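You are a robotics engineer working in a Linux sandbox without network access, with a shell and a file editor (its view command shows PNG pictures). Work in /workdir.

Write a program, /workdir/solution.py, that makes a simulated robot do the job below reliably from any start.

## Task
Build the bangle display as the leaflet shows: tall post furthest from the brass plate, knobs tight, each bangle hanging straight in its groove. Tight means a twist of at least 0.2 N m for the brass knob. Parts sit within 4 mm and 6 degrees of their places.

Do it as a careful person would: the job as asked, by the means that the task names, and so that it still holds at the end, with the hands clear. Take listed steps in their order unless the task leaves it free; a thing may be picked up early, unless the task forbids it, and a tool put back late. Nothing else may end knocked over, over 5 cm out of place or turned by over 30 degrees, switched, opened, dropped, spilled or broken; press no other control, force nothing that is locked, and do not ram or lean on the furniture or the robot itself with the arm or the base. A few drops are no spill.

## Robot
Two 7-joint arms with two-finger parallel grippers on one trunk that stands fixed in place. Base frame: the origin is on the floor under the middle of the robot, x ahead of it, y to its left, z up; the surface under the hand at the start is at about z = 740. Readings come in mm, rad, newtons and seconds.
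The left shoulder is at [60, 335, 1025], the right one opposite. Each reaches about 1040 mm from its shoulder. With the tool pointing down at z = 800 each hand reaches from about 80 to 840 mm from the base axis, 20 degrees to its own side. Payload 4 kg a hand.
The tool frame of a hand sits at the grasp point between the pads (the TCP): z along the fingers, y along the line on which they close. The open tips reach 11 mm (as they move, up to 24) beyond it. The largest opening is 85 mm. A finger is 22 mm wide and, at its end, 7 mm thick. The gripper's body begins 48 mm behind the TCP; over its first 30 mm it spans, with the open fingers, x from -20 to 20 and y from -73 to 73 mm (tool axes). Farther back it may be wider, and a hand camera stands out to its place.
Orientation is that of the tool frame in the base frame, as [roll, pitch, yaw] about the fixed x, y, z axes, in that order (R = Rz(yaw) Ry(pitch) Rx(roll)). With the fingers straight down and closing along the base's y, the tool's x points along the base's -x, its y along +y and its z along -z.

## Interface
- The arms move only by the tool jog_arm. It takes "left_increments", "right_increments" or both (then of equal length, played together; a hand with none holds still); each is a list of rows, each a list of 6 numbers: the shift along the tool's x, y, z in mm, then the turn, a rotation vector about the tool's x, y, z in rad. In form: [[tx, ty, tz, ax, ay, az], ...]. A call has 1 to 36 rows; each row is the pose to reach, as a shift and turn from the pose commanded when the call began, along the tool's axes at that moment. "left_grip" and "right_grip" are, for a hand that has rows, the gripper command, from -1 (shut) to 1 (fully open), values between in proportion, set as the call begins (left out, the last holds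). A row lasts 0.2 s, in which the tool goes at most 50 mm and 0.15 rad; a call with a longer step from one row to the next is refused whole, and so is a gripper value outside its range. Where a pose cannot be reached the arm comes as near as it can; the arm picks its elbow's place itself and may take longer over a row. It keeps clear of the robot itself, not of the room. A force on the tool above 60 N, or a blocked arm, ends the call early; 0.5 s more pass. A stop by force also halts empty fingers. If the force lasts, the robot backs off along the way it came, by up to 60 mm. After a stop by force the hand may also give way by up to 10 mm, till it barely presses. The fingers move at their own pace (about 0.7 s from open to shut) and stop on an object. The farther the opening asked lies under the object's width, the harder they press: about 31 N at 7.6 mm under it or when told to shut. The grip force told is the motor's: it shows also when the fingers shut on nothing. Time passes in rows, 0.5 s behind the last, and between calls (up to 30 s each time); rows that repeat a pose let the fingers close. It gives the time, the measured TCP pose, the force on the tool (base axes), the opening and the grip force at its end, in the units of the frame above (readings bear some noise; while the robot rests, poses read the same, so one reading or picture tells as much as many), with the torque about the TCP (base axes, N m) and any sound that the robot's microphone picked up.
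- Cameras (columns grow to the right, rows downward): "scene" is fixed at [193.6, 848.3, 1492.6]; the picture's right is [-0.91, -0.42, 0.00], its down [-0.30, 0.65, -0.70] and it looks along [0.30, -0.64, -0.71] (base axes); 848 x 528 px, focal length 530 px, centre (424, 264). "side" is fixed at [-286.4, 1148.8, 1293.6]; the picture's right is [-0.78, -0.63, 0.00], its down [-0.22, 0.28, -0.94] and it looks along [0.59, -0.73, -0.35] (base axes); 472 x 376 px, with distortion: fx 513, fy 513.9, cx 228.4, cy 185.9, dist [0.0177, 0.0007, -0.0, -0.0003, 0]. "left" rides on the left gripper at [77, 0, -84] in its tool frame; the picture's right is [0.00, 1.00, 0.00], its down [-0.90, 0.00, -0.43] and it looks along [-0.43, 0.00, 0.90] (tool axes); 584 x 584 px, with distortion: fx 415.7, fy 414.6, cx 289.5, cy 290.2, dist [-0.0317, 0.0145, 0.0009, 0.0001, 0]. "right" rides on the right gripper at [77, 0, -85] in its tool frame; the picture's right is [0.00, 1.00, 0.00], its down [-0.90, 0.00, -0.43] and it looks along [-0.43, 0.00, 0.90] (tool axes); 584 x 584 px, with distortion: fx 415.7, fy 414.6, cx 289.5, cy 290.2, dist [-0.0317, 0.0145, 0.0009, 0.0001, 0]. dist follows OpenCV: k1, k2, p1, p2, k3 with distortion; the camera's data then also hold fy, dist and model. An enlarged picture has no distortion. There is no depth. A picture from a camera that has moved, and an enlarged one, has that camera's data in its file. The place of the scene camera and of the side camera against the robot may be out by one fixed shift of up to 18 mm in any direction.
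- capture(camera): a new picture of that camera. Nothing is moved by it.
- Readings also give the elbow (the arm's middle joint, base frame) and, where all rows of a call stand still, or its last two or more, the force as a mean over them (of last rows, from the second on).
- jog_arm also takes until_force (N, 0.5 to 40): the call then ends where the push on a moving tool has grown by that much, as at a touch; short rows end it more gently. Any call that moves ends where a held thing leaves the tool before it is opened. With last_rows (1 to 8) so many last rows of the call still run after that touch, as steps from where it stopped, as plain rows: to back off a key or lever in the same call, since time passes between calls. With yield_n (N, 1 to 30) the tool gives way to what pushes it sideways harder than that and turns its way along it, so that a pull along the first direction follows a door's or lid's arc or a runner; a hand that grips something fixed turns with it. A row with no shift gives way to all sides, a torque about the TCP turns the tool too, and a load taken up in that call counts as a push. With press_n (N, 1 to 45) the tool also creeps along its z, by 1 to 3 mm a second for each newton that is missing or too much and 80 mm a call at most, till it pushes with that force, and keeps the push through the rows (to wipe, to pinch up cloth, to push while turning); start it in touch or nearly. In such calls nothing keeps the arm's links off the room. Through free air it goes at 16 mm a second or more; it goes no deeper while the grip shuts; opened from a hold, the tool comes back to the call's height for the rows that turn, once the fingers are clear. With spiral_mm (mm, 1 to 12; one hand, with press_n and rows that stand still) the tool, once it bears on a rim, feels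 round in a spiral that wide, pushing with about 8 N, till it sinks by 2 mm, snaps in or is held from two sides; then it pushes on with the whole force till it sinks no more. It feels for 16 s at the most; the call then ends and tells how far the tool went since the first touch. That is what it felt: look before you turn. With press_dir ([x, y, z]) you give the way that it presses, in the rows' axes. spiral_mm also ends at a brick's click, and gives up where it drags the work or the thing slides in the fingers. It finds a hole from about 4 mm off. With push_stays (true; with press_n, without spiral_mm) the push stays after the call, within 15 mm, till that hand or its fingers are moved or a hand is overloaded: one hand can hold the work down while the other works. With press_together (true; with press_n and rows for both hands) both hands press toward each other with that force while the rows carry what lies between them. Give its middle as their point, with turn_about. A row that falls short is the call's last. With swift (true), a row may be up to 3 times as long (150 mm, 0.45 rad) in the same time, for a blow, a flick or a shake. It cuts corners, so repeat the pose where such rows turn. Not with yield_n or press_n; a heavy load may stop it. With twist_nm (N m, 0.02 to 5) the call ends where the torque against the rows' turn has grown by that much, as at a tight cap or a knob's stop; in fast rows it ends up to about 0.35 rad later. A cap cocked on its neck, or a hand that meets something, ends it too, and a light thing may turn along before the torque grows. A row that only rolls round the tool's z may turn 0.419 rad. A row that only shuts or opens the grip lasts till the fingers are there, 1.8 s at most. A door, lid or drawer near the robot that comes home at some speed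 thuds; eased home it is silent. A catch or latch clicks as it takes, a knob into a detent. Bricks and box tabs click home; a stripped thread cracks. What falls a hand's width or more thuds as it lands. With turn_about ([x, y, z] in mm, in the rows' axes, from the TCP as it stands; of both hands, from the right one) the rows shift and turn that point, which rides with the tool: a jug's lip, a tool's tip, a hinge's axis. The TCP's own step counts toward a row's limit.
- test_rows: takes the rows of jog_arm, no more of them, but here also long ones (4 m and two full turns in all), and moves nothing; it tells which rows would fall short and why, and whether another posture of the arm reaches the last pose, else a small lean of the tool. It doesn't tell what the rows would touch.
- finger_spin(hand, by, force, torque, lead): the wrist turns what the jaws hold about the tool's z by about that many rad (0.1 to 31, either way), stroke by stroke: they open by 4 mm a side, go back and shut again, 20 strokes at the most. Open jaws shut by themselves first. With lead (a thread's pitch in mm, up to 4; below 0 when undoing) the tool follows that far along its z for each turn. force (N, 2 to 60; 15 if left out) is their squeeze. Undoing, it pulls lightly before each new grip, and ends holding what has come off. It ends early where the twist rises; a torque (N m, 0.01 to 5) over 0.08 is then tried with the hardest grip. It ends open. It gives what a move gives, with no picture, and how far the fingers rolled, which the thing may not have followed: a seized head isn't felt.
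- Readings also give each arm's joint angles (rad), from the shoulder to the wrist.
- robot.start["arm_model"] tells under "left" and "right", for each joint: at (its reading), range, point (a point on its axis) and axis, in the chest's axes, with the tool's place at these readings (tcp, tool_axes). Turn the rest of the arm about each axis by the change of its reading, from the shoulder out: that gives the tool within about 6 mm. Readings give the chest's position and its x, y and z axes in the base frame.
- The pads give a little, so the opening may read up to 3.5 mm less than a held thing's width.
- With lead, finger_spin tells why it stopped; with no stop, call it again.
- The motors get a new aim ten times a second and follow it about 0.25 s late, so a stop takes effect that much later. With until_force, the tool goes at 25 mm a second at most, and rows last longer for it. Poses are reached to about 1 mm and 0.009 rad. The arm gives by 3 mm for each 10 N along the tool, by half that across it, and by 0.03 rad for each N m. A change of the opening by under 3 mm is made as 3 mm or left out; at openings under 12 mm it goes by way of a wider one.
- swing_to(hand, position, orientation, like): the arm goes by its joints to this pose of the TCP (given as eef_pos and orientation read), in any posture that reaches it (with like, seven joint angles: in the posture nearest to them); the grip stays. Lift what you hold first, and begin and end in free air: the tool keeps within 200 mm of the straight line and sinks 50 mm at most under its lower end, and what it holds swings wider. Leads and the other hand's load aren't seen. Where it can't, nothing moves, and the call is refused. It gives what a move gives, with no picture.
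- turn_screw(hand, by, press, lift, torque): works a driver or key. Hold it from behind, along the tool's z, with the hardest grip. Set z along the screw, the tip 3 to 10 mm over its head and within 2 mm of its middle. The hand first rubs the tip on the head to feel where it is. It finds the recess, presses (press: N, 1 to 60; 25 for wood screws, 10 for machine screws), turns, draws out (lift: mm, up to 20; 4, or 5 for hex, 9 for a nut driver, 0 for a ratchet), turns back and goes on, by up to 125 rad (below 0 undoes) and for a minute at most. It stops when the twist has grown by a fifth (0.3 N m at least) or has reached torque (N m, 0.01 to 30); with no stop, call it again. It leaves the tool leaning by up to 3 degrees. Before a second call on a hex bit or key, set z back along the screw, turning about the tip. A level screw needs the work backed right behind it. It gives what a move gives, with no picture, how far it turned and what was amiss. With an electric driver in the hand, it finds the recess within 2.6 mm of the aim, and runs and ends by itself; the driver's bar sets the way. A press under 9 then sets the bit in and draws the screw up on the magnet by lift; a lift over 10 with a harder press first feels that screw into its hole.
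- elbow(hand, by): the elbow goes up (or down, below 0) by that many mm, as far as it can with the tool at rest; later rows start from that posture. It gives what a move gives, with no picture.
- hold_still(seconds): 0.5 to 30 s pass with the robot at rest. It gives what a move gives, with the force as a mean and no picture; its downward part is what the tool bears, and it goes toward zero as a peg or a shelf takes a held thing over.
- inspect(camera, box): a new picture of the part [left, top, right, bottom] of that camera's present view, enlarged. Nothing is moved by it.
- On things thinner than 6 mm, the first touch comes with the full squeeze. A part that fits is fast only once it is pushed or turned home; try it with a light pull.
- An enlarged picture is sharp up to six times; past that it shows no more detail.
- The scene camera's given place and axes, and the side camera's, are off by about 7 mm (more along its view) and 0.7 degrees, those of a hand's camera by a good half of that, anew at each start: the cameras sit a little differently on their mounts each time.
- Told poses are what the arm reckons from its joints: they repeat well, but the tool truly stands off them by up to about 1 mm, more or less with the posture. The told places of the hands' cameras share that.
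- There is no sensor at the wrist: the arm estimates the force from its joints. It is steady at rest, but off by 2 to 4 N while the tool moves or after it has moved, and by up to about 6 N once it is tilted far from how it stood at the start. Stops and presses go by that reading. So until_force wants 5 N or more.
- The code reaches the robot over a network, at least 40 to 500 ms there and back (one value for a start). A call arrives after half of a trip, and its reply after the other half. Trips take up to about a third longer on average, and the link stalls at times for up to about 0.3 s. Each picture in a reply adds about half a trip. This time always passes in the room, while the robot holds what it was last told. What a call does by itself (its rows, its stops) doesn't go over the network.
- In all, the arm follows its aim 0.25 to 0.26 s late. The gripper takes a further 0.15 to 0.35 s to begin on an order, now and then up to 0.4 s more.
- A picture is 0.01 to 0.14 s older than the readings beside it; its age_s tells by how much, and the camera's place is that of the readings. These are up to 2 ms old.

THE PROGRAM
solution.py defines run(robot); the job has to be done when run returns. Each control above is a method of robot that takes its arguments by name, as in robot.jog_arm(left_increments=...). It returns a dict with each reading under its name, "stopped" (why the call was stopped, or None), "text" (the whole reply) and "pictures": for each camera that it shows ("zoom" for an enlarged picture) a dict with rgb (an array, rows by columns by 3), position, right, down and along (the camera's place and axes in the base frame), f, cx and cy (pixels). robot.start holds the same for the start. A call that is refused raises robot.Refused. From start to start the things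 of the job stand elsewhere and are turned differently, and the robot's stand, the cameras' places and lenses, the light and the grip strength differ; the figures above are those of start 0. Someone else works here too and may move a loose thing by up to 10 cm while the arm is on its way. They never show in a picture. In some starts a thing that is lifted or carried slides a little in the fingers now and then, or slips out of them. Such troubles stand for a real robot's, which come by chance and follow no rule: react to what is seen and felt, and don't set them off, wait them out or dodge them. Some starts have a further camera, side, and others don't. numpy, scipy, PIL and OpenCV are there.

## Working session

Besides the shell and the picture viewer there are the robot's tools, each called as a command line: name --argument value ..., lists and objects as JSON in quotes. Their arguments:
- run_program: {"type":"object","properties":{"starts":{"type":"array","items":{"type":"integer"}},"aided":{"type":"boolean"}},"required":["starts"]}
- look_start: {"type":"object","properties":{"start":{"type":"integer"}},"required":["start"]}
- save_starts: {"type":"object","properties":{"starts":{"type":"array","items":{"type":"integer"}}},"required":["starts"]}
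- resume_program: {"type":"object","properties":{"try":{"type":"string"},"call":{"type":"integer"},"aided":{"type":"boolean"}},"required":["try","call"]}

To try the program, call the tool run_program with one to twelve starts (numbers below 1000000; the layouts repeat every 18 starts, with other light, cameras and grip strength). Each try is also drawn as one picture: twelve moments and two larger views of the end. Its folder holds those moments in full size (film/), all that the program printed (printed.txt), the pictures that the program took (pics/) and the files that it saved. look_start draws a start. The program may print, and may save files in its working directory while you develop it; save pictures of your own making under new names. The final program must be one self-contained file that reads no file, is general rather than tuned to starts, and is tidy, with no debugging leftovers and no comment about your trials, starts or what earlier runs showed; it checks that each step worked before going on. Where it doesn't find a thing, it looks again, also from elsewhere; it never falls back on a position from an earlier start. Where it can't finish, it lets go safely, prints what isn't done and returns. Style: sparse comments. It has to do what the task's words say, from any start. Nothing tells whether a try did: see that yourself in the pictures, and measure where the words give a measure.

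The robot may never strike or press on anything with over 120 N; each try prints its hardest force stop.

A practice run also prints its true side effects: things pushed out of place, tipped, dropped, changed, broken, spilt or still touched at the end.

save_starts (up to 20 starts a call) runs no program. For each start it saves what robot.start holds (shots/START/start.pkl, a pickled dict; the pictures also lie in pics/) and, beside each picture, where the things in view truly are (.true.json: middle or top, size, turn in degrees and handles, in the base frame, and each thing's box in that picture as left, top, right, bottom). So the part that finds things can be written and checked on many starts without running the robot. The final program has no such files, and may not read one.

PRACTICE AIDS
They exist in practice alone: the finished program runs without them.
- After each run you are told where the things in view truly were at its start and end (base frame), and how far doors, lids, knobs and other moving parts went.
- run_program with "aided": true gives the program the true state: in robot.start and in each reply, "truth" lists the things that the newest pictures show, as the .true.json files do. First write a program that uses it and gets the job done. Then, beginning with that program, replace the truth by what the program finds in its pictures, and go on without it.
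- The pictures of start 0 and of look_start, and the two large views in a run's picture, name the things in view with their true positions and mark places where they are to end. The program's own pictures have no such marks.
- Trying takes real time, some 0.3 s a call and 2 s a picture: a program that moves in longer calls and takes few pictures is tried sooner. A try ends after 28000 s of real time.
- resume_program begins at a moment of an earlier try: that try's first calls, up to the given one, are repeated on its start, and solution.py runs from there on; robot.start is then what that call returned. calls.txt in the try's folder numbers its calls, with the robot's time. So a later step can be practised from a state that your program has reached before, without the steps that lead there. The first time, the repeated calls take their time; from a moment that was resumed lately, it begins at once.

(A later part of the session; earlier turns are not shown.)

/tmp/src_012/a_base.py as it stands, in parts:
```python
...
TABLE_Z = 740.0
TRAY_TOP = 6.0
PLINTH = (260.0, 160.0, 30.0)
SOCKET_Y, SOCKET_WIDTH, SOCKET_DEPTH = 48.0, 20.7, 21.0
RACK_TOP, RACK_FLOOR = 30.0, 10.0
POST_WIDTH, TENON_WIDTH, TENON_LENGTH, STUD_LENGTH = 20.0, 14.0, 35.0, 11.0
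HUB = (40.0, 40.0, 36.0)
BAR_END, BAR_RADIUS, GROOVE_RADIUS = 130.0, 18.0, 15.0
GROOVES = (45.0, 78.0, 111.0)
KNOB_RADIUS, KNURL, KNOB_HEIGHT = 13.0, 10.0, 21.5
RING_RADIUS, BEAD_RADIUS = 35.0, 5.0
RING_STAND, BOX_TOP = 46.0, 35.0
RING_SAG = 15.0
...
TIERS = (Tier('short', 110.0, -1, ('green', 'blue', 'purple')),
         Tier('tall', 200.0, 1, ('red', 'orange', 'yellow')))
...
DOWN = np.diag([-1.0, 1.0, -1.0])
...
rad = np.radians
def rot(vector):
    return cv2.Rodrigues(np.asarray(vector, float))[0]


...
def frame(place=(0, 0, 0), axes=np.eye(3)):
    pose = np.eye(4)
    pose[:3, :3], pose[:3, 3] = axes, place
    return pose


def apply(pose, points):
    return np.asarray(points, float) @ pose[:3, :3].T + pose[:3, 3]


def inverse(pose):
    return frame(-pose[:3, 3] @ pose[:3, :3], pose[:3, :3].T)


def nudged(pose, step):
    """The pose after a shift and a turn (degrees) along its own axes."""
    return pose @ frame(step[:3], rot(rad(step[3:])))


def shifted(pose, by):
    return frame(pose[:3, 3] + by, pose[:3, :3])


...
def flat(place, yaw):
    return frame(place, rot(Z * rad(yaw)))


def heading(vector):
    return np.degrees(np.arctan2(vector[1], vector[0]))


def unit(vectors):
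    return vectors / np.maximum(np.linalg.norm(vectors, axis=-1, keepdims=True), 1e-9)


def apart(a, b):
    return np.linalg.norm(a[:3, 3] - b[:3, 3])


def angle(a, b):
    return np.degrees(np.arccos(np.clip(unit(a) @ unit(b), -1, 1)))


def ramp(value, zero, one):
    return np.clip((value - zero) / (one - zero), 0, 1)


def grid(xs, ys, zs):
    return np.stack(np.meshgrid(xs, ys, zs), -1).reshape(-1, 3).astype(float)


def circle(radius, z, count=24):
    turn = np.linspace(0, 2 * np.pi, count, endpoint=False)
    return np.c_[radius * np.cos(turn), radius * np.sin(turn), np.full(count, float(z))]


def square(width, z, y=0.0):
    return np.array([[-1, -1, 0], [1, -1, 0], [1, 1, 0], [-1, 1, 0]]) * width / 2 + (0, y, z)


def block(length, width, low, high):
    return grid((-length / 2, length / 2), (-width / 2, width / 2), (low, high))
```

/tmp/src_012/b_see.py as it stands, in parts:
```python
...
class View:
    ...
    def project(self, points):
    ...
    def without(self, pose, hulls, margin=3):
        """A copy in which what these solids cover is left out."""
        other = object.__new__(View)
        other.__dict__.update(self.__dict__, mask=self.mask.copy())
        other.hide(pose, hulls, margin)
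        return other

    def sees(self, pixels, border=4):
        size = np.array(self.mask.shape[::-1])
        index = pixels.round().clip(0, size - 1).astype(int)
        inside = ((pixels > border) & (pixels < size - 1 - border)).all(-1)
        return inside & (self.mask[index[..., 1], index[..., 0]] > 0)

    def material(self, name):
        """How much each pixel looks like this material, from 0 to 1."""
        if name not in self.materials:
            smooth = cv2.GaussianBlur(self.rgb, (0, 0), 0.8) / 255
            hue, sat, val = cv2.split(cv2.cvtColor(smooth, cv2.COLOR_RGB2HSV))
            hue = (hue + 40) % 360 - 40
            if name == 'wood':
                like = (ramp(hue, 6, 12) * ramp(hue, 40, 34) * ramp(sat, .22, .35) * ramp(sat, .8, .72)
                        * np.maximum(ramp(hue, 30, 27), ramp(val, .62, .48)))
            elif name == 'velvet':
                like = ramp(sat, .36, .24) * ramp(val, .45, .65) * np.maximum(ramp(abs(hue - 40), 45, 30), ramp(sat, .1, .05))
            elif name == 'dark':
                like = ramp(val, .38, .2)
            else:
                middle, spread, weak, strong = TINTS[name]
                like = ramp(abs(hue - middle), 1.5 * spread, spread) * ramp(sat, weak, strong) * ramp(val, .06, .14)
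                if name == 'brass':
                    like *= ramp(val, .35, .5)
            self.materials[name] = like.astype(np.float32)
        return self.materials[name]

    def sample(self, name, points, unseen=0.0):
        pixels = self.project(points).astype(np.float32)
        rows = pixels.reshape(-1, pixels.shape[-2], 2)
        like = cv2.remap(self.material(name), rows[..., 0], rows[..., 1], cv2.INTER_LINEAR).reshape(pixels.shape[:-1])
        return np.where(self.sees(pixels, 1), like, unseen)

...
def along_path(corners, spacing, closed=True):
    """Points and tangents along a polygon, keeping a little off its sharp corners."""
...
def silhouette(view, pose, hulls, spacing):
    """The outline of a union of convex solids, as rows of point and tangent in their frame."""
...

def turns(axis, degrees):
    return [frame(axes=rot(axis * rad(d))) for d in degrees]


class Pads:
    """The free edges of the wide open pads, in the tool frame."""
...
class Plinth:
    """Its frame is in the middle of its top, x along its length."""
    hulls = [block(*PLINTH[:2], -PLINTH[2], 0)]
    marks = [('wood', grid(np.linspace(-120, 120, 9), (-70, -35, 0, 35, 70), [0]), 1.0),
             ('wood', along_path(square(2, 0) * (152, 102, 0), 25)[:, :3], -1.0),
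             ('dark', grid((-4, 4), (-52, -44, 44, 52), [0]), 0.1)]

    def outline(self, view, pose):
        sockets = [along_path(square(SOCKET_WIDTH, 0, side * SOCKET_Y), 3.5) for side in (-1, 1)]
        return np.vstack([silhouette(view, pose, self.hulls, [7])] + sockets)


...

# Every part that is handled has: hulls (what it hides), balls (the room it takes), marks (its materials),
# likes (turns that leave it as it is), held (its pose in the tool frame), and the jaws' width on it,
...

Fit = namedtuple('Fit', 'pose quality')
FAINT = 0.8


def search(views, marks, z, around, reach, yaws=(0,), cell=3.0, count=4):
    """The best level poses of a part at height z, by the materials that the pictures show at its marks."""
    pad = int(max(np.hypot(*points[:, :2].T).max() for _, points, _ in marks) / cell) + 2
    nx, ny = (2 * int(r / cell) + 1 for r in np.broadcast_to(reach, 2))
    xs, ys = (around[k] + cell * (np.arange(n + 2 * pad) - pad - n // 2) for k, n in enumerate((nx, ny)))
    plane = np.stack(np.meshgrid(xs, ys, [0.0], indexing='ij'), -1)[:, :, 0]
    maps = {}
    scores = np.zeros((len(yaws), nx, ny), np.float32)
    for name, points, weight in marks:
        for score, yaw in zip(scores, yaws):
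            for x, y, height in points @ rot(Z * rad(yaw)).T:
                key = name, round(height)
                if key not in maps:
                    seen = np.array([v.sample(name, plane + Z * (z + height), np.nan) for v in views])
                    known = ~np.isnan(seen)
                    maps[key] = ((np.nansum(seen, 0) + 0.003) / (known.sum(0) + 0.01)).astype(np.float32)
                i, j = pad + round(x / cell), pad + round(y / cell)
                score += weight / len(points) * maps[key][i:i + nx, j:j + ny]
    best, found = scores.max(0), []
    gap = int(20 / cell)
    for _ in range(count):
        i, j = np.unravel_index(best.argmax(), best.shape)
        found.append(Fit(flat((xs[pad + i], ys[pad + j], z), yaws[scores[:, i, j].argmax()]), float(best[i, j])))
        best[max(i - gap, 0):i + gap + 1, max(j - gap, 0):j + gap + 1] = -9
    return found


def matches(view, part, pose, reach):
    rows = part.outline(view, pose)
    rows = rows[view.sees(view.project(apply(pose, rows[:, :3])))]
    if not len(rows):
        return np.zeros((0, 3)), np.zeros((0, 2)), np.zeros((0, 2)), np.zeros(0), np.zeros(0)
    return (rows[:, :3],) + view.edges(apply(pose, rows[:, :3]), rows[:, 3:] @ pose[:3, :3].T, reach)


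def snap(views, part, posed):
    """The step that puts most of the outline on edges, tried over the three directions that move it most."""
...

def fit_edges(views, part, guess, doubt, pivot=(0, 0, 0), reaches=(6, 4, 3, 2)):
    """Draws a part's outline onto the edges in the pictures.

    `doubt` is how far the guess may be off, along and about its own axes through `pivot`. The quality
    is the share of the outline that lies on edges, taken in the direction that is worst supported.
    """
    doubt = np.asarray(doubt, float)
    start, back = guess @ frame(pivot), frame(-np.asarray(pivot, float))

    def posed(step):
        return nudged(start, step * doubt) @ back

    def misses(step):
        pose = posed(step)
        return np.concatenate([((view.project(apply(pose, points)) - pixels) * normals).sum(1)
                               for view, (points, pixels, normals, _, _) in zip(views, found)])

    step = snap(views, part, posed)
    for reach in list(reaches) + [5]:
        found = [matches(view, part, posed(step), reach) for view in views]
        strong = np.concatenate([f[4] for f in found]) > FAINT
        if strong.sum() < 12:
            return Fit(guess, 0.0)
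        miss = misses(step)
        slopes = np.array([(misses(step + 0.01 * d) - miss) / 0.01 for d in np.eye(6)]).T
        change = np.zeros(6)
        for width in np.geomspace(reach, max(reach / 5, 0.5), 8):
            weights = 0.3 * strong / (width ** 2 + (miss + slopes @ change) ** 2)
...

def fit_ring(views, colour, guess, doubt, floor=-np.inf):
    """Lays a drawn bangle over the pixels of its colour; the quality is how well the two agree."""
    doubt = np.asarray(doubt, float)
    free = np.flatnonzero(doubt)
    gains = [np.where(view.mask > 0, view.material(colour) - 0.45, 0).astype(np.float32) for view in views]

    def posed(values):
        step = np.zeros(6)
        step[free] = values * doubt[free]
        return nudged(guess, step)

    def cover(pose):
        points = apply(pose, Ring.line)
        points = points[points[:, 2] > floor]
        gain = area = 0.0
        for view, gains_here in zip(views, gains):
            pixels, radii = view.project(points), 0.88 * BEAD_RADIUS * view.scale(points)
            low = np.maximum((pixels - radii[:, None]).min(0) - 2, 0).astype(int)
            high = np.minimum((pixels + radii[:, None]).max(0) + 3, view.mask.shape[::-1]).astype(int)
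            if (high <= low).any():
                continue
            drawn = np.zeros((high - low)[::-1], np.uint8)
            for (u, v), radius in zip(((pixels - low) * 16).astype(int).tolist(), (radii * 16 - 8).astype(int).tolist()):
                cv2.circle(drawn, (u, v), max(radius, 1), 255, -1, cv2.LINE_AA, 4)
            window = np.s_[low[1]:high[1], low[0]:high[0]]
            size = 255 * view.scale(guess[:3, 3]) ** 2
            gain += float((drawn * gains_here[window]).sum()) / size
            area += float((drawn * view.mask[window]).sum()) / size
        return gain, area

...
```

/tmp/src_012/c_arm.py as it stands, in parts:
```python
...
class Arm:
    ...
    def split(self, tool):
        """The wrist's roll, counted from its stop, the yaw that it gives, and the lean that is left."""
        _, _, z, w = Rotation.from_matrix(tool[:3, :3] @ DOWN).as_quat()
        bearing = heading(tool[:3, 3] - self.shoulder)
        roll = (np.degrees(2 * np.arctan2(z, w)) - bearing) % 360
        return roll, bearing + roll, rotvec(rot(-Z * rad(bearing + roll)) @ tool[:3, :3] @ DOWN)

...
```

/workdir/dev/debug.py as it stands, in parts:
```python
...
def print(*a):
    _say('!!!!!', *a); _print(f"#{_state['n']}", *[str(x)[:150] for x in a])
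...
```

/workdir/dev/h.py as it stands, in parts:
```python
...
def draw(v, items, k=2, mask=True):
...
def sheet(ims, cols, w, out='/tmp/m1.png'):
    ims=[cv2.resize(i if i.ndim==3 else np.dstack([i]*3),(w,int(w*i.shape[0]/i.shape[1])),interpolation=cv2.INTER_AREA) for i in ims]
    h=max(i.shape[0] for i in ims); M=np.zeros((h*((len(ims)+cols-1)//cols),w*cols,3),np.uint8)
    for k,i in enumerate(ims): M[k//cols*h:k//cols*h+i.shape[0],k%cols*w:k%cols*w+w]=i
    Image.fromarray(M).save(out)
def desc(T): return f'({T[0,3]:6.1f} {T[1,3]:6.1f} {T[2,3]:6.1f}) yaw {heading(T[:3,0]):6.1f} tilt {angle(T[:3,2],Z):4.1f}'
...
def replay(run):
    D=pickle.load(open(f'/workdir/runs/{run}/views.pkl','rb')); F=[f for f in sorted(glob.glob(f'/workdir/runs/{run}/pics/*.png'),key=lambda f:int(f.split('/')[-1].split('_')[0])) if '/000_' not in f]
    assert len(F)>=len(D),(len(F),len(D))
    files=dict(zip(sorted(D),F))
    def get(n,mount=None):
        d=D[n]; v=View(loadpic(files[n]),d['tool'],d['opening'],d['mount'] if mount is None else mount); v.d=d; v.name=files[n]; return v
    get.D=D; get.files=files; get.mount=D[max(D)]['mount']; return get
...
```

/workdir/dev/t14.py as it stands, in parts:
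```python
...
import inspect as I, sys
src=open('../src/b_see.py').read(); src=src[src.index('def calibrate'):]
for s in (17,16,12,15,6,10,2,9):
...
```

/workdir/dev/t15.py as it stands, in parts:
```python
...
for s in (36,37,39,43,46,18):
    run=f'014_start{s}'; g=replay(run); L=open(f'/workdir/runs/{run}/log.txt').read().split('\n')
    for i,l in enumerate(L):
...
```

View /tmp/m1.png

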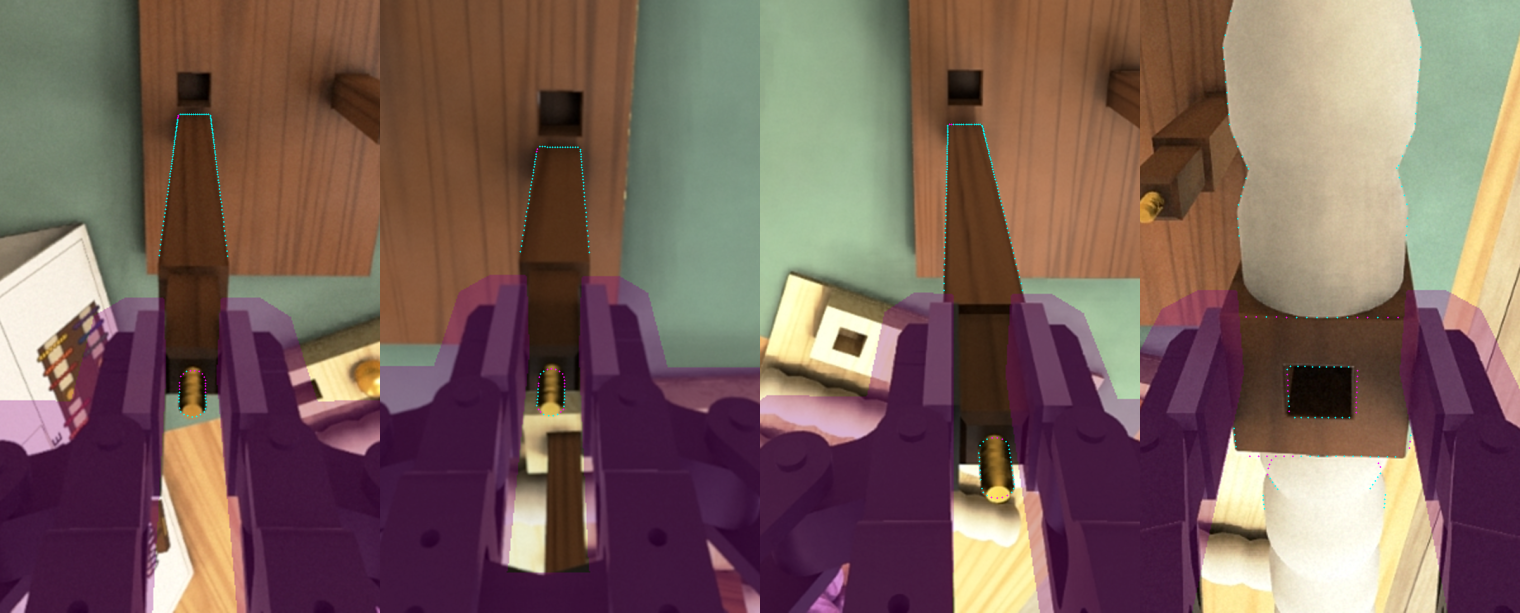

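```bash
cd /workdir && rm -rf /tmp/src_013 && cp -r src /tmp/src_013 && python3 - <<'EOF'
import re
a=open('src/a_base.py').read()
a=a.replace("RACK_TOP, RACK_FLOOR = 30.0, 10.0\n","RACK, RACK_FLOOR = (200.0, 50.0, 30.0), 10.0\n")
a=a.replace('''def heading(vector):
    return np.degrees(np.arctan2(vector[1], vector[0]))
''','''def heading(vector):
    return np.degrees(np.arctan2(vector[1], vector[0]))


def upright(pose):
    return flat(pose[:3, 3], heading(pose[:3, 0]))


def turns(axis, degrees):
    return [frame(axes=rot(axis * rad(d))) for d in degrees]


def hand_pose(place, yaw, lean=0.0):
    """Fingers down. At yaw 0 the camera is on the robot's side; a lean takes the wrist away from that side."""
    return frame(place, rot(Z * rad(yaw)) @ rot(Y * rad(lean)) @ DOWN)
''')
a=a.replace('''def angle(a, b):''','''def turned(a, b):
    return np.degrees(np.arccos(np.clip(((a[:3, :3] * b[:3, :3]).sum() - 1) / 2, -1, 1)))


def angle(a, b):''')
open('src/a_base.py','w').write(a)

b=open('src/b_see.py').read()
b=b.replace('''            elif name == 'dark':
                like = ramp(val, .38, .2)
''','''            elif name == 'dark':
                like = ramp(val, .38, .2)
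            elif name == 'edge':
                slope = np.hypot(*np.gradient(np.log(val + 0.05)))
                like = cv2.GaussianBlur(cv2.dilate(ramp(slope, .015, .045), np.ones((3, 3))), (0, 0), 1.0)
''')
b=b.replace('''def turns(axis, degrees):
    return [frame(axes=rot(axis * rad(d))) for d in degrees]


''','''def attitudes(heights, yaws=(0,), tilts=(np.eye(4),)):
    """Poses over the origin at these heights above the table."""
    return [flat((0, 0, TABLE_Z + z), yaw) @ tilt for z in heights for yaw in yaws for tilt in tilts]


def taken(lying, lean, depth, tip=24.5):
    """The pose in the tool frame of a part that lies so, when the leaning fingers reach that far below the origin."""
    lowest = np.array([-11.0 * bool(lean), 0, tip])
    return inverse(hand_pose((0, 0, -depth), 0, lean) @ frame(-lowest)) @ lying


''')
b=b.replace('''    hulls = [block(*PLINTH[:2], -PLINTH[2], 0)]
''','''    hulls = [block(*PLINTH[:2], -PLINTH[2], 0)]
    rests = attitudes([PLINTH[2]], range(0, 180, 4))
''')
i=b.index('# Every part that is handled has'); j=b.index('def matches(view')
new='''Fit = namedtuple('Fit', 'pose quality')

# A way to hold a part: its pose in the tool frame, the jaws' width on it and their opening round it, how far they reach
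# over it, how much short of that still holds, from how far it is looked at, and whether it can be fitted so.
Grip = namedtuple('Grip', 'held width opening overlap spare standoff final')
LYING, FLIPPED = turns(Y, (90, 180))


def best_of(fits):
    return max(fits, key=lambda fit: fit.quality, default=Fit(None, 0.0))


class Part:
    """What is known of a kind of part.

    hulls: what it hides. balls: the room it takes. marks: its materials. likes: turns that leave it as it is.
    rests: how it is supplied. strays: how it may come to lie. lays: how it is best put down.
    plain, faint, sure: the least score for its marks at rest and astray, and for a fit.
    near, adrift, play: the doubts of its pose before it is taken, when astray, and on the display.
    """
    count, sure, tolerance = 2, 0.45, 8.0
    centre = np.zeros(3)
    variants = [np.eye(4)]

    @property
    def stray_marks(self):
        return self.marks

    def fit(self, views, guess, doubt, about=None):
        return fit_edges(views, self, guess, doubt, about)

    def spot(self, views, guess):
        """Fits it as it is supplied."""
        return self.fit(views, guess, self.near)

    def examine(self, views, guess):
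        """Fits it however it lies."""
        middles = [guess @ frame(self.centre) @ turn for turn in self.variants]
        return best_of(self.fit(views, middle @ frame(-self.centre), self.adrift, middle) for middle in middles)

    def locate(self, view, guess):
        return self.fit([view], guess, self.near, upright(guess))


class Post(Part):
    """Its frame is in the middle of its foot."""
    count, lift, cell, plain, faint, sure = 1, 60.0, 3.0, 0.3, 0.6, 0.5
    likes, variants = turns(Z, range(0, 360, 90)), turns(Z, (0, 30, 60))
    near, adrift, play = (4, 4, 1, 0.2, 0.2, 1.5), (4, 4, 4, 3, 3, 8), (0.5, 0.5, 3, 0.7, 0.7, 1.5)
    rests = attitudes([RACK_FLOOR])

    def __init__(self, tier):
        self.kind, self.length = f'{tier.name} post', tier.length
        length, neck = tier.length, tier.length + TENON_LENGTH
        top = neck + STUD_LENGTH
        self.centre = Z * 0.44 * top
        self.stud = np.vstack([circle(2.9, neck + 2, 12), circle(2.9, top - 0.5, 12)])
        tenon = np.vstack([block(TENON_WIDTH, TENON_WIDTH, length, neck - 2), square(TENON_WIDTH - 2, neck)])
        self.hulls = [block(POST_WIDTH, POST_WIDTH, 0, length), tenon, self.stud]
        levels = np.arange(12, top, 12)
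        self.balls = balls(grid([0], [0], levels), np.interp(levels, (length - 10, length, neck), (13, 10, 6)))
        levels = np.linspace(SOCKET_DEPTH + 5, length, 7)
        self.marks = [('wood', grid([0], [0], np.r_[levels, neck - 12]), 1.0),
                      ('wood', np.vstack([circle(24, z, 6) for z in levels[::2]]), -0.6),
                      ('wood', grid([0], [0], (top + 12, top + 24)), -0.2),
                      ('brass', grid([0], [0], (top - 5, top - 1)), 0.35)]
        middle = frame(-self.centre)
        self.strays = (attitudes((0, 8, 30)) + attitudes(range(10, 71, 12), range(0, 360, 4), [t @ middle for t in turns(Y, (74, 82, 90, 98, 106))]))
        self.lays = [frame(Z * POST_WIDTH / 2) @ LYING @ middle, np.eye(4)]
        self.grips = [Grip(frame((0, 0, length + 26), DOWN), TENON_WIDTH, 36.0, 44.0, 8.0, 66.0, True),
                      Grip(taken(LYING @ frame(-Z * min(95, length - 28)), 45, 8), POST_WIDTH, 40.0, 32.0, 6.0, 70.0, True),
                      Grip(taken(LYING @ middle, 0, 8), POST_WIDTH, 40.0, 22.0, 6.0, 90.0, False)]

    @property
    def stray_marks(self):
        return self.marks + [('edge', grid([0], (-10.5, 10.5), np.linspace(8, self.length - 5, 10)), 0.6)]

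    def outline(self, view, pose):
        body = block(POST_WIDTH, POST_WIDTH, SOCKET_DEPTH - 0.5 if pose[2, 2] > 0.9 else 0, self.length)
        return np.vstack([silhouette(view, pose, [body, self.hulls[1]], [4, 1.5]), silhouette(view, pose, [self.stud], [1.5])])

    def spot(self, views, guess):
        return best_of(self.fit(views, guess @ turn, (3, 3, 0.5, 0.1, 0.1, 8)) for turn in self.variants)

    def in_hand(self, view, guess, doubt):
        return fit_edges([view], FreePost(self), guess, doubt * np.array([4, 0.6, 4, 0.4, 3, 1]), view.tool)


class FreePost:
    """A post with its foot in sight."""

    def __init__(self, post):
        self.post = post

    def outline(self, view, pose):
        rows = silhouette(view, pose, self.post.hulls[:1], [1.2])
        rows = rows[((rows[:, 2] < 1) | (np.arange(len(rows)) % 3 == 0)) & (rows[:, 2] < self.post.length - 3)]
        return np.vstack([rows, silhouette(view, pose, [self.post.stud], [1])])


class Bar(Part):
    """Its frame is in the middle of the hub, x along the bar and z along the hole."""
    kind, lift, cell, plain, faint = 'bar', 60.0, 4.0, 1.4, 1.2
    likes = [flip @ turn for flip in turns(X, (0, 180)) for turn in turns(Z, (0, 180))]
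    variants = turns(X, range(0, 180, 30))
    near, adrift, play = (4, 4, 3, 3, 1, 2), (4, 5, 5, 8, 3, 3), (1, 1, 3, 0.7, 0.7, 1.5)
    rests = attitudes([TRAY_TOP + BAR_RADIUS], range(0, 180, 4))
    strays = (attitudes(range(20, 71, 12), range(0, 180, 4), turns(Y, (-18, -9, 0, 9, 18)))
              + attitudes([PLINTH[2] - SOCKET_DEPTH + tier.length + BAR_RADIUS for tier in TIERS], range(0, 180, 4)))
    lays = [frame(Z * HUB[2] / 2)] + [frame(Z * 26) @ turn for turn in turns(X, [34])]
    grips = [Grip(frame((0, 0, 12.5), DOWN), HUB[1], 52.0, 30.0, 17.0, 110.0, True),
             Grip(taken(turns(X, [90])[0], 0, 0, tip=23), HUB[2], 48.0, 22.0, 8.0, 110.0, False)]
    profile = np.array([(HUB[0] / 2, BAR_RADIUS)]
                       + [step for g in GROOVES for step in ((g - 9, BAR_RADIUS), (g, GROOVE_RADIUS), (g + 9, BAR_RADIUS))]
                       + [(BAR_END - 3, BAR_RADIUS), (BAR_END, BAR_RADIUS - 3)])
    hub = block(*HUB[:2], -HUB[2] / 2, HUB[2] / 2)
    hulls = [hub] + [np.vstack([circle(BAR_RADIUS, x, 16) for x in ends])[:, ::-1]
                     for ends in ((HUB[0] / 2, BAR_END), (-HUB[0] / 2, -BAR_END))]
    balls = np.vstack([balls(grid(np.arange(-117, 118, 13), [0], [0]), 18.5), balls(block(22, 22, -9, 9), 11)])
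    marks = [('wood', np.delete(grid((-14, 0, 14), (-14, 0, 14), [18]), 4, 0), 1.0),
             ('dark', grid([0], [0], [18]), 0.15),
             ('velvet', grid(np.r_[-120:-25:15, 30:125:15], (-7, 7), [10]), 1.0),
             ('velvet', grid(np.r_[-120:-25:30, 30:125:30], (-27, 27), [0]), -0.3),
             ('wood', grid((-34, 34), (-8, 8), [10]), -0.5)]

    def hub_top(self, pose):
        """The edges of the hub's upper face, with the hole unless the bar lies on its side."""
        if abs(pose[2, 2]) < abs(pose[2, 1]):
            return along_path((square(2, 1) * (HUB[0], HUB[2], np.sign(pose[2, 1]) * HUB[1]) / 2)[:, (0, 2, 1)], 2)
        z = np.sign(pose[2, 2]) * HUB[2] / 2
        return np.vstack([along_path(square(HUB[0], z), 2), along_path(square(TENON_WIDTH + 0.7, z), 1.5)])

    def outline(self, view, pose):
        eye = apply(inverse(pose), view.eye)
        facing, distance = np.arctan2(eye[2], eye[1]), np.hypot(eye[1], eye[2])
        xs = np.arange(HUB[0] / 2 + 4.5, BAR_END - 4, 2.0)
        radii = np.interp(xs, *self.profile.T)
        slopes = (np.interp(xs + 0.1, *self.profile.T) - radii) / 0.1
        rows = []
        for side in (-1, 1):
            spread = np.arccos(np.clip((radii + slopes * (side * eye[0] - xs)) / distance, -1, 1))
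            for turn in (facing - spread, facing + spread):
                out = np.c_[np.zeros(len(xs)), np.cos(turn), np.sin(turn)]
                points = side * xs[:, None] * X + radii[:, None] * out
                rows.append(np.hstack([points, unit(side * X + slopes[:, None] * out)])[abs(side * eye[0] - xs) < 1.4 * distance])
            cap = np.vstack([circle(r, side * x) for x, r in self.profile[-3:]])[:, ::-1]
            end = silhouette(view, pose, [cap], [2])
            rows.append(end[side * end[:, 0] > BAR_END - 3.5])
        rows = np.vstack(rows)
        rows = rows[view.without(pose, [self.hub]).sees(view.project(apply(pose, rows[:, :3])))]
        return np.vstack([rows, self.hub_top(pose)])

    def in_hand(self, view, guess, doubt):
        return self.fit([view], guess, doubt * np.array([3, 0.3, 2, 0.3, 2.5, 0.3]), view.tool)


class Knob(Part):
    """Its frame is in the middle of its underside."""
    kind, lift, cell, plain, faint = 'knob', 35.0, 2.0, 0.6, 0.5
    centre = Z * 9.0
    likes = turns(Z, range(0, 360, 15))
    variants = turns(Y, (0, 180)) + [turn @ tilt for turn in turns(Z, range(0, 360, 45)) for tilt in turns(Y, (45, 90, 135))]
    near, adrift, play = (4, 4, 0.4, 0.1, 0.1, 0.01), (2, 2, 2, 10, 10, 0.01), (0.3, 0.3, 3, 0.1, 0.1, 0.01)
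    rests, strays = attitudes([RACK[2]]), attitudes(range(0, 49, 6))
    lays = [frame(Z * 11) @ tilt @ frame(-Z * 9) for tilt in turns(Y, (0, 15, 35, 90))]
    grips = [Grip(frame((0, 0, 26), DOWN), 25.0, 38.0, 20.0, 3.0, 60.0, True)] + [
        Grip(taken(lying @ frame(-Z * 7), lean, 10), 25.0, 38.0, 28.0, 6.0, 60.0, False)
        for lying, lean in ((LYING, 35), (LYING, 0), (FLIPPED, 45))]
    hulls = [np.vstack([circle(KNOB_RADIUS, 0, 32)] + [circle(KNOB_RADIUS * np.cos(a), KNURL + (KNOB_HEIGHT - KNURL) * np.sin(a), 32)
                                                       for a in np.linspace(0, 1.5, 7)])]
    balls = balls([centre], 14)
    marks = [('brass', np.vstack([circle(6, 12, 8), circle(10, 12, 12)]), 1.0), ('brass', circle(21, 10, 16), -1.0)]

    def outline(self, view, pose):
        return silhouette(view, pose, self.hulls, [1.2])

    def examine(self, views, guess):
        fit = super().examine(views, guess)
        if fit.pose[2, 2] > np.cos(rad(18)):
            return self.fit(views, frame(apply(fit.pose, self.centre) - self.centre), (1, 1, 1, 0.1, 0.1, 0.01))
        return fit

    def in_hand(self, view, guess, doubt):
        return self.fit([view], guess, doubt * np.array([2.5, 0.3, 0.7, 0.1, 0.5, 0.01]))


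class Ring(Part):
    """A bangle; its frame is in its middle, x along its axis."""
    lift, cell, plain, faint, sure, tolerance = 90.0, 3.0, 0.55, 0.35, 0.68, 3.5
    likes = [flip @ turn for flip in turns(Z, (0, 180)) for turn in turns(X, range(0, 360, 5))]
    near, adrift, play = (3, 3, 0, 0, 1, 2), (4, 4, 4, 0, 8, 8), (4, 2, 2, 0, 4, 4)
    rests = attitudes([RING_STAND], range(0, 180, 6))
    strays = (attitudes(range(5, 96, 10), range(0, 360, 12), turns(Y, (0, 15, 30, 45, 65, 90)))
              + attitudes([PLINTH[2] - SOCKET_DEPTH + tier.length + BAR_RADIUS - RING_SAG for tier in TIERS], range(0, 180, 6)))
    lays = [frame(Z * BEAD_RADIUS) @ LYING, frame(Z * (RING_RADIUS + BEAD_RADIUS))]
    grips = [Grip(frame((0, 0, 53), np.c_[Y, X, -Z]), 2 * BEAD_RADIUS, 20.0, 13.0, 2.0, 50.0, True)] + [
        Grip(taken(LYING, lean, 4, tip=13.5), 2 * (RING_RADIUS + BEAD_RADIUS), 85.0, 16.0, 4.0, 70.0, bool(lean)) for lean in (50, 0)]
    line = circle(RING_RADIUS, 0, 60)[:, ::-1]
    hulls = [np.vstack([circle(RING_RADIUS + BEAD_RADIUS * np.cos(a) - 0.15, BEAD_RADIUS * np.sin(a), 60)
                        for a in np.linspace(-np.pi / 2, np.pi / 2, 11)])[:, ::-1]]
    balls = balls(line[::3], 6)

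    def __init__(self, colour):
        self.colour, self.kind = colour, f'{colour} bangle'
        arc = self.line[::3][self.line[::3, 2] > -1]
        self.marks = [(colour, arc, 1.0), (colour, np.vstack([arc + 13 * X, arc - 13 * X]), -1.0),
                      (colour, grid([0], (-52, 52), [0]), -0.3)]

    @property
    def stray_marks(self):
        arc = self.line[::3][self.line[::3, 2] > -20]
        return [(self.colour, arc, 1.0), (self.colour, np.vstack([arc + 13 * X, arc - 13 * X, 0.62 * arc, 1.38 * arc])[::3], -0.8)]

    def outline(self, view, pose):
        """Seen edge-on, the two ends of the row of beads."""
        rows = silhouette(view, pose, self.hulls, [0.5])
        return rows[abs(rows[:, 3]) > 0.6]

    def fit(self, views, guess, doubt, about=None):
        in_slot = abs(guess[2, 3] - TABLE_Z - RING_STAND) < 7 and abs(guess[2, 0]) < 0.3
        return fit_ring(views, self.colour, guess, doubt, about, TABLE_Z + BOX_TOP * in_slot)

    def spot(self, views, guess):
        return self.fit(views, guess, (3, 5, 0, 0, 1.5, 4))

    def edge_on(self, view, pose):
        return abs(pose[:3, 0] @ unit(pose[:3, 3] - view.eye)) < 0.3

    def by_ends(self, view, rough, doubt):
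        ends = fit_edges([view], self, rough.pose, np.r_[doubt, 0.01, 0.01, 0.01])
        return Fit(ends.pose if ends.quality > 0.5 else rough.pose, rough.quality)

    def locate(self, view, guess):
        rough = fit_ring([view], self.colour, guess, self.near, upright(guess))
        return self.by_ends(view, rough, (0.2, 2.5, 0.3)) if self.edge_on(view, guess) else rough

    def in_hand(self, view, guess, doubt):
        if not self.edge_on(view, guess):
            return fit_ring([view], self.colour, guess, (3 * doubt, 0.5, 2 * doubt, 0, 6 * doubt, 0), view.tool)
        rough = fit_ring([view], self.colour, guess, (0.7, 4 * doubt, 0, 0, 0, 0.7))
        return self.by_ends(view, rough, (0.3, 3 * doubt, 0.7 * doubt))


POSTS = {tier: Post(tier) for tier in TIERS}
BAR, KNOB = Bar(), Knob()
RINGS = {colour: Ring(colour) for tier in TIERS for colour in tier.colours}


# ---------------------------------------------------------------- finding parts

FAINT = 0.8


def search(views, marks, poses, around, reach, cell, count=5):
    """Slides these poses of a part over the table, and gives the places where the pictures best show its materials."""
    points = np.vstack([points for _, points, _ in marks])
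    names = [name for name, points, _ in marks for _ in points]
    weights = [weight / len(points) for _, points, weight in marks for _ in points]
    pad, size = int(max(np.hypot(*apply(pose, points).T[:2]).max() for pose in poses) / cell) + 2, 2 * int(reach / cell) + 1
    xs, ys = (around[k] + cell * (np.arange(size + 2 * pad) - pad - size // 2) for k in (0, 1))
    plane = np.stack(np.meshgrid(xs, ys, [0.0], indexing='ij'), -1)[:, :, 0]
    maps = {}
    best, which = np.full((size, size), -9, np.float32), np.zeros((size, size), int)
    for index, pose in enumerate(poses):
        score = np.zeros_like(best)
        for name, weight, (i, j, k) in zip(names, weights, (apply(pose, points) / (cell, cell, 2)).round().astype(int).tolist()):
            if (name, k) not in maps:
                seen = np.array([view.sample(name, plane + Z * 2 * k, np.nan) for view in views])
                maps[name, k] = ((np.nansum(seen, 0) + 0.003) / ((~np.isnan(seen)).sum(0) + 0.01)).astype(np.float32)
            score += np.float32(weight) * maps[name, k][pad + i:pad + i + size, pad + j:pad + j + size]
        which[score > best] = index
        best = np.maximum(best, score)
    found, gap = [], int(20 / cell)
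    for _ in range(count):
        i, j = np.unravel_index(best.argmax(), best.shape)
        found.append(Fit(shifted(poses[which[i, j]], (xs[pad + i], ys[pad + j], 0)), float(best[i, j])))
        best[max(i - gap, 0):i + gap + 1, max(j - gap, 0):j + gap + 1] = -9
    return found


'''
b=b[:i]+new+b[j:]
b=b.replace('''def fit_edges(views, part, guess, doubt, pivot=(0, 0, 0), reaches=(6, 4, 3, 2)):
    """Draws a part's outline onto the edges in the pictures.

    `doubt` is how far the guess may be off, along and about its own axes through `pivot`. The quality
    is the share of the outline that lies on edges, taken in the direction that is worst supported.
    """
    doubt = np.asarray(doubt, float)
    start, back = guess @ frame(pivot), frame(-np.asarray(pivot, float))

    def posed(step):
        return nudged(start, step * doubt) @ back

''','''def varied(guess, doubt, about):
    """The guess as a function of six steps, each a multiple of its doubt along or about an axis of `about`."""
    about = guess if about is None else about
    doubt, back = np.asarray(doubt, float), inverse(about) @ guess
    return lambda step: nudged(about, step * doubt) @ back


def fit_edges(views, part, guess, doubt, about=None):
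    """Draws a part's outline onto the edges in the pictures.

    The quality is the share of the outline that lies on edges, taken in the direction that is worst supported.
    """
    posed = varied(guess, doubt, about)

''')
b=b.replace("    for reach in list(reaches) + [5]:\n","    for reach in (6, 4, 3, 2, 5):\n")
b=b.replace('''def fit_ring(views, colour, guess, doubt, floor=-np.inf):
    """Lays a drawn bangle over the pixels of its colour; the quality is how well the two agree."""
    doubt = np.asarray(doubt, float)
    free = np.flatnonzero(doubt)
''','''def fit_ring(views, colour, guess, doubt, about=None, floor=0.0):
    """Lays a drawn bangle, as far as it is above `floor`, over the pixels of its colour; the quality is how well they agree."""
    free, stepped = np.flatnonzero(doubt), varied(guess, doubt, about)
''')
b=b.replace('''        step = np.zeros(6)
        step[free] = values * doubt[free]
        return nudged(guess, step)
''','''        return stepped(values @ np.eye(6)[free])
''')
b=b.replace('''        gain = area = 0.0
        for view, gains_here in zip(views, gains):
''','''        gain = area = 0.0
        for view, gains_here in zip(views if len(points) else [], gains):
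''')
open('src/b_see.py','w').write(b)
EOF
cat > dev/t18.py <<'EOF'
# stray search on the drop pictures
from h import *
import re,sys
def truths(run,n):
    T={}; 
    for l in open(f'/workdir/runs/{run}/log.txt'):
        if l.startswith('#') and int(l[1:].split()[0])>n: break
        if 'TRUTH' in l: T.setdefault(l.split('TRUTH ')[1].split(' (')[0],[]).append(l.split('TRUTH ')[1].strip())
    return T
cases=[('013_start36',26,28,POSTS[TIERS[0]]),('013_start37',26,28,POSTS[TIERS[0]]),('013_start39',26,28,POSTS[TIERS[0]]),('013_start43',26,28,POSTS[TIERS[0]]),('013_start46',26,28,POSTS[TIERS[0]]),
('013_start37',39,41,POSTS[TIERS[1]]),('013_start39',39,41,POSTS[TIERS[1]]),('013_start43',40,42,POSTS[TIERS[1]]),('013_start46',39,41,POSTS[TIERS[1]]),('013_start46',67,69,POSTS[TIERS[1]])]
if 'ring' in sys.argv:
    cases=[(f'013_start{s}',a+d,a+d+2,RINGS[c]) for s,d in ((37,0),(39,0),(43,2),(46,0)) for a,c in ((54,'green'),(67,'red'),(80,'yellow'))]
ims=[]
for run,a,b,part in cases:
    g=replay(run); V=[g(a),g(b)]
    if part is POSTS[TIERS[0]]:
        for k,L,P,pl,ld in V[0].d['things']:
            if L==200: V=[v.without(P,POSTS[TIERS[1]].hulls,8) for v in V]
    place=V[1].eye+V[1].pose[:3,2]*380
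    t=time.time(); G=search(V,part.stray_marks,part.strays,place,220,part.cell); t1=time.time()-t
    F=[part.examine(V,x.pose) for x in G]; f=best_of(F)
    print(run,b,part.kind,f'{t1:.0f}s {time.time()-t-t1:.0f}s',' '.join(f'{x.quality:.2f}/{y.quality:.2f}' for x,y in zip(G,F)),desc(f.pose@frame(Z*(part.length+46)/2) if hasattr(part,'length') else f.pose), f'ax {angle(f.pose[:3,0],Z):.0f}')
    T=truths(run,b); print('      ',[v[-1] for k,v in T.items() if part.kind.split()[0] in k])
    ims.append(draw(V[1],[(part,y.pose) for y in F if y.quality>part.sure] or [(part,f.pose)],1))
sheet(ims,4,390)
EOF
cd dev && python3 t18.py
```

```text
013_start36 28 short post 3s 1s 1.61/0.31 1.55/0.33 1.55/0.31 1.54/0.27 1.51/0.32 ( 359.8  540.7  754.3) yaw  -89.7 tilt 106.8 ax 122
       ['short post (398.0, 294.0, 849.0) -89.0 0']
013_start37 28 short post 3s 0s 1.53/0.38 1.52/0.29 1.47/0.36 1.45/0.35 1.44/0.48 ( 517.8  398.9  770.1) yaw   90.6 tilt 97.4 ax 111
       ['short post (515.0, 233.0, 849.0) -94.0 0']
013_start39 28 short post 2s 0s 1.52/0.46 1.51/0.40 1.46/0.44 1.46/0.43 1.37/0.49 ( 415.9  365.5  804.0) yaw  -68.1 tilt 105.6 ax 148
       ['short post (545.0, 170.0, 849.0) -93.0 0']
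013_start43 28 short post 3s 1s 1.63/0.80 1.53/0.33 1.42/0.32 1.38/0.33 1.37/0.28 ( 411.3  290.5  814.7) yaw   87.9 tilt  0.3 ax 90
       ['short post (413.0, 290.0, 818.0) -90.0 0']
013_start46 28 short post 3s 1s 1.58/0.36 1.53/0.41 1.49/0.41 1.48/0.41 1.46/0.38 ( 502.2  455.0  778.9) yaw  101.3 tilt 93.2 ax 148
       ['short post (520.0, 236.0, 849.0) -85.0 0']
013_start37 41 tall post 4s 1s 1.56/0.82 1.48/0.38 1.46/0.51 1.45/0.29 1.42/0.29 ( 527.9  384.0  786.7) yaw   86.7 tilt 83.9 ax 172
       ['tall post (528.0, 382.0, 788.0) -143.0 84']
013_start39 41 tall post 3s 1s 1.65/0.25 1.60/0.33 1.55/0.18 1.51/0.31 1.49/0.22 ( 454.5  420.6  740.4) yaw  -81.9 tilt 106.1 ax 115
       ['tall post (574.0, 288.0, 863.0) -94.0 0']
013_start43 42 tall post 4s 1s 1.47/0.35 1.36/0.38 1.32/0.27 1.31/0.29 1.29/0.33 ( 478.0  409.6  807.8) yaw   66.2 tilt 88.7 ax 177
       ['tall post (496.0, 56.0, 805.0) -90.0 78']
013_start46 41 tall post 4s 1s 1.56/0.48 1.54/0.36 1.52/0.44 1.47/0.34 1.44/0.34 ( 486.0  449.8  768.9) yaw  -77.4 tilt 96.2 ax 150
       ['tall post (559.0, 253.0, 894.0) -89.0 0']
013_start46 69 tall post 4s 1s 1.43/0.30 1.38/0.64 1.35/0.34 1.32/0.31 1.26/0.23 ( 568.2  115.1  778.1) yaw    2.8 tilt 90.6 ax 76
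       ['tall post (566.0, 115.0, 781.0) 78.0 90']
```

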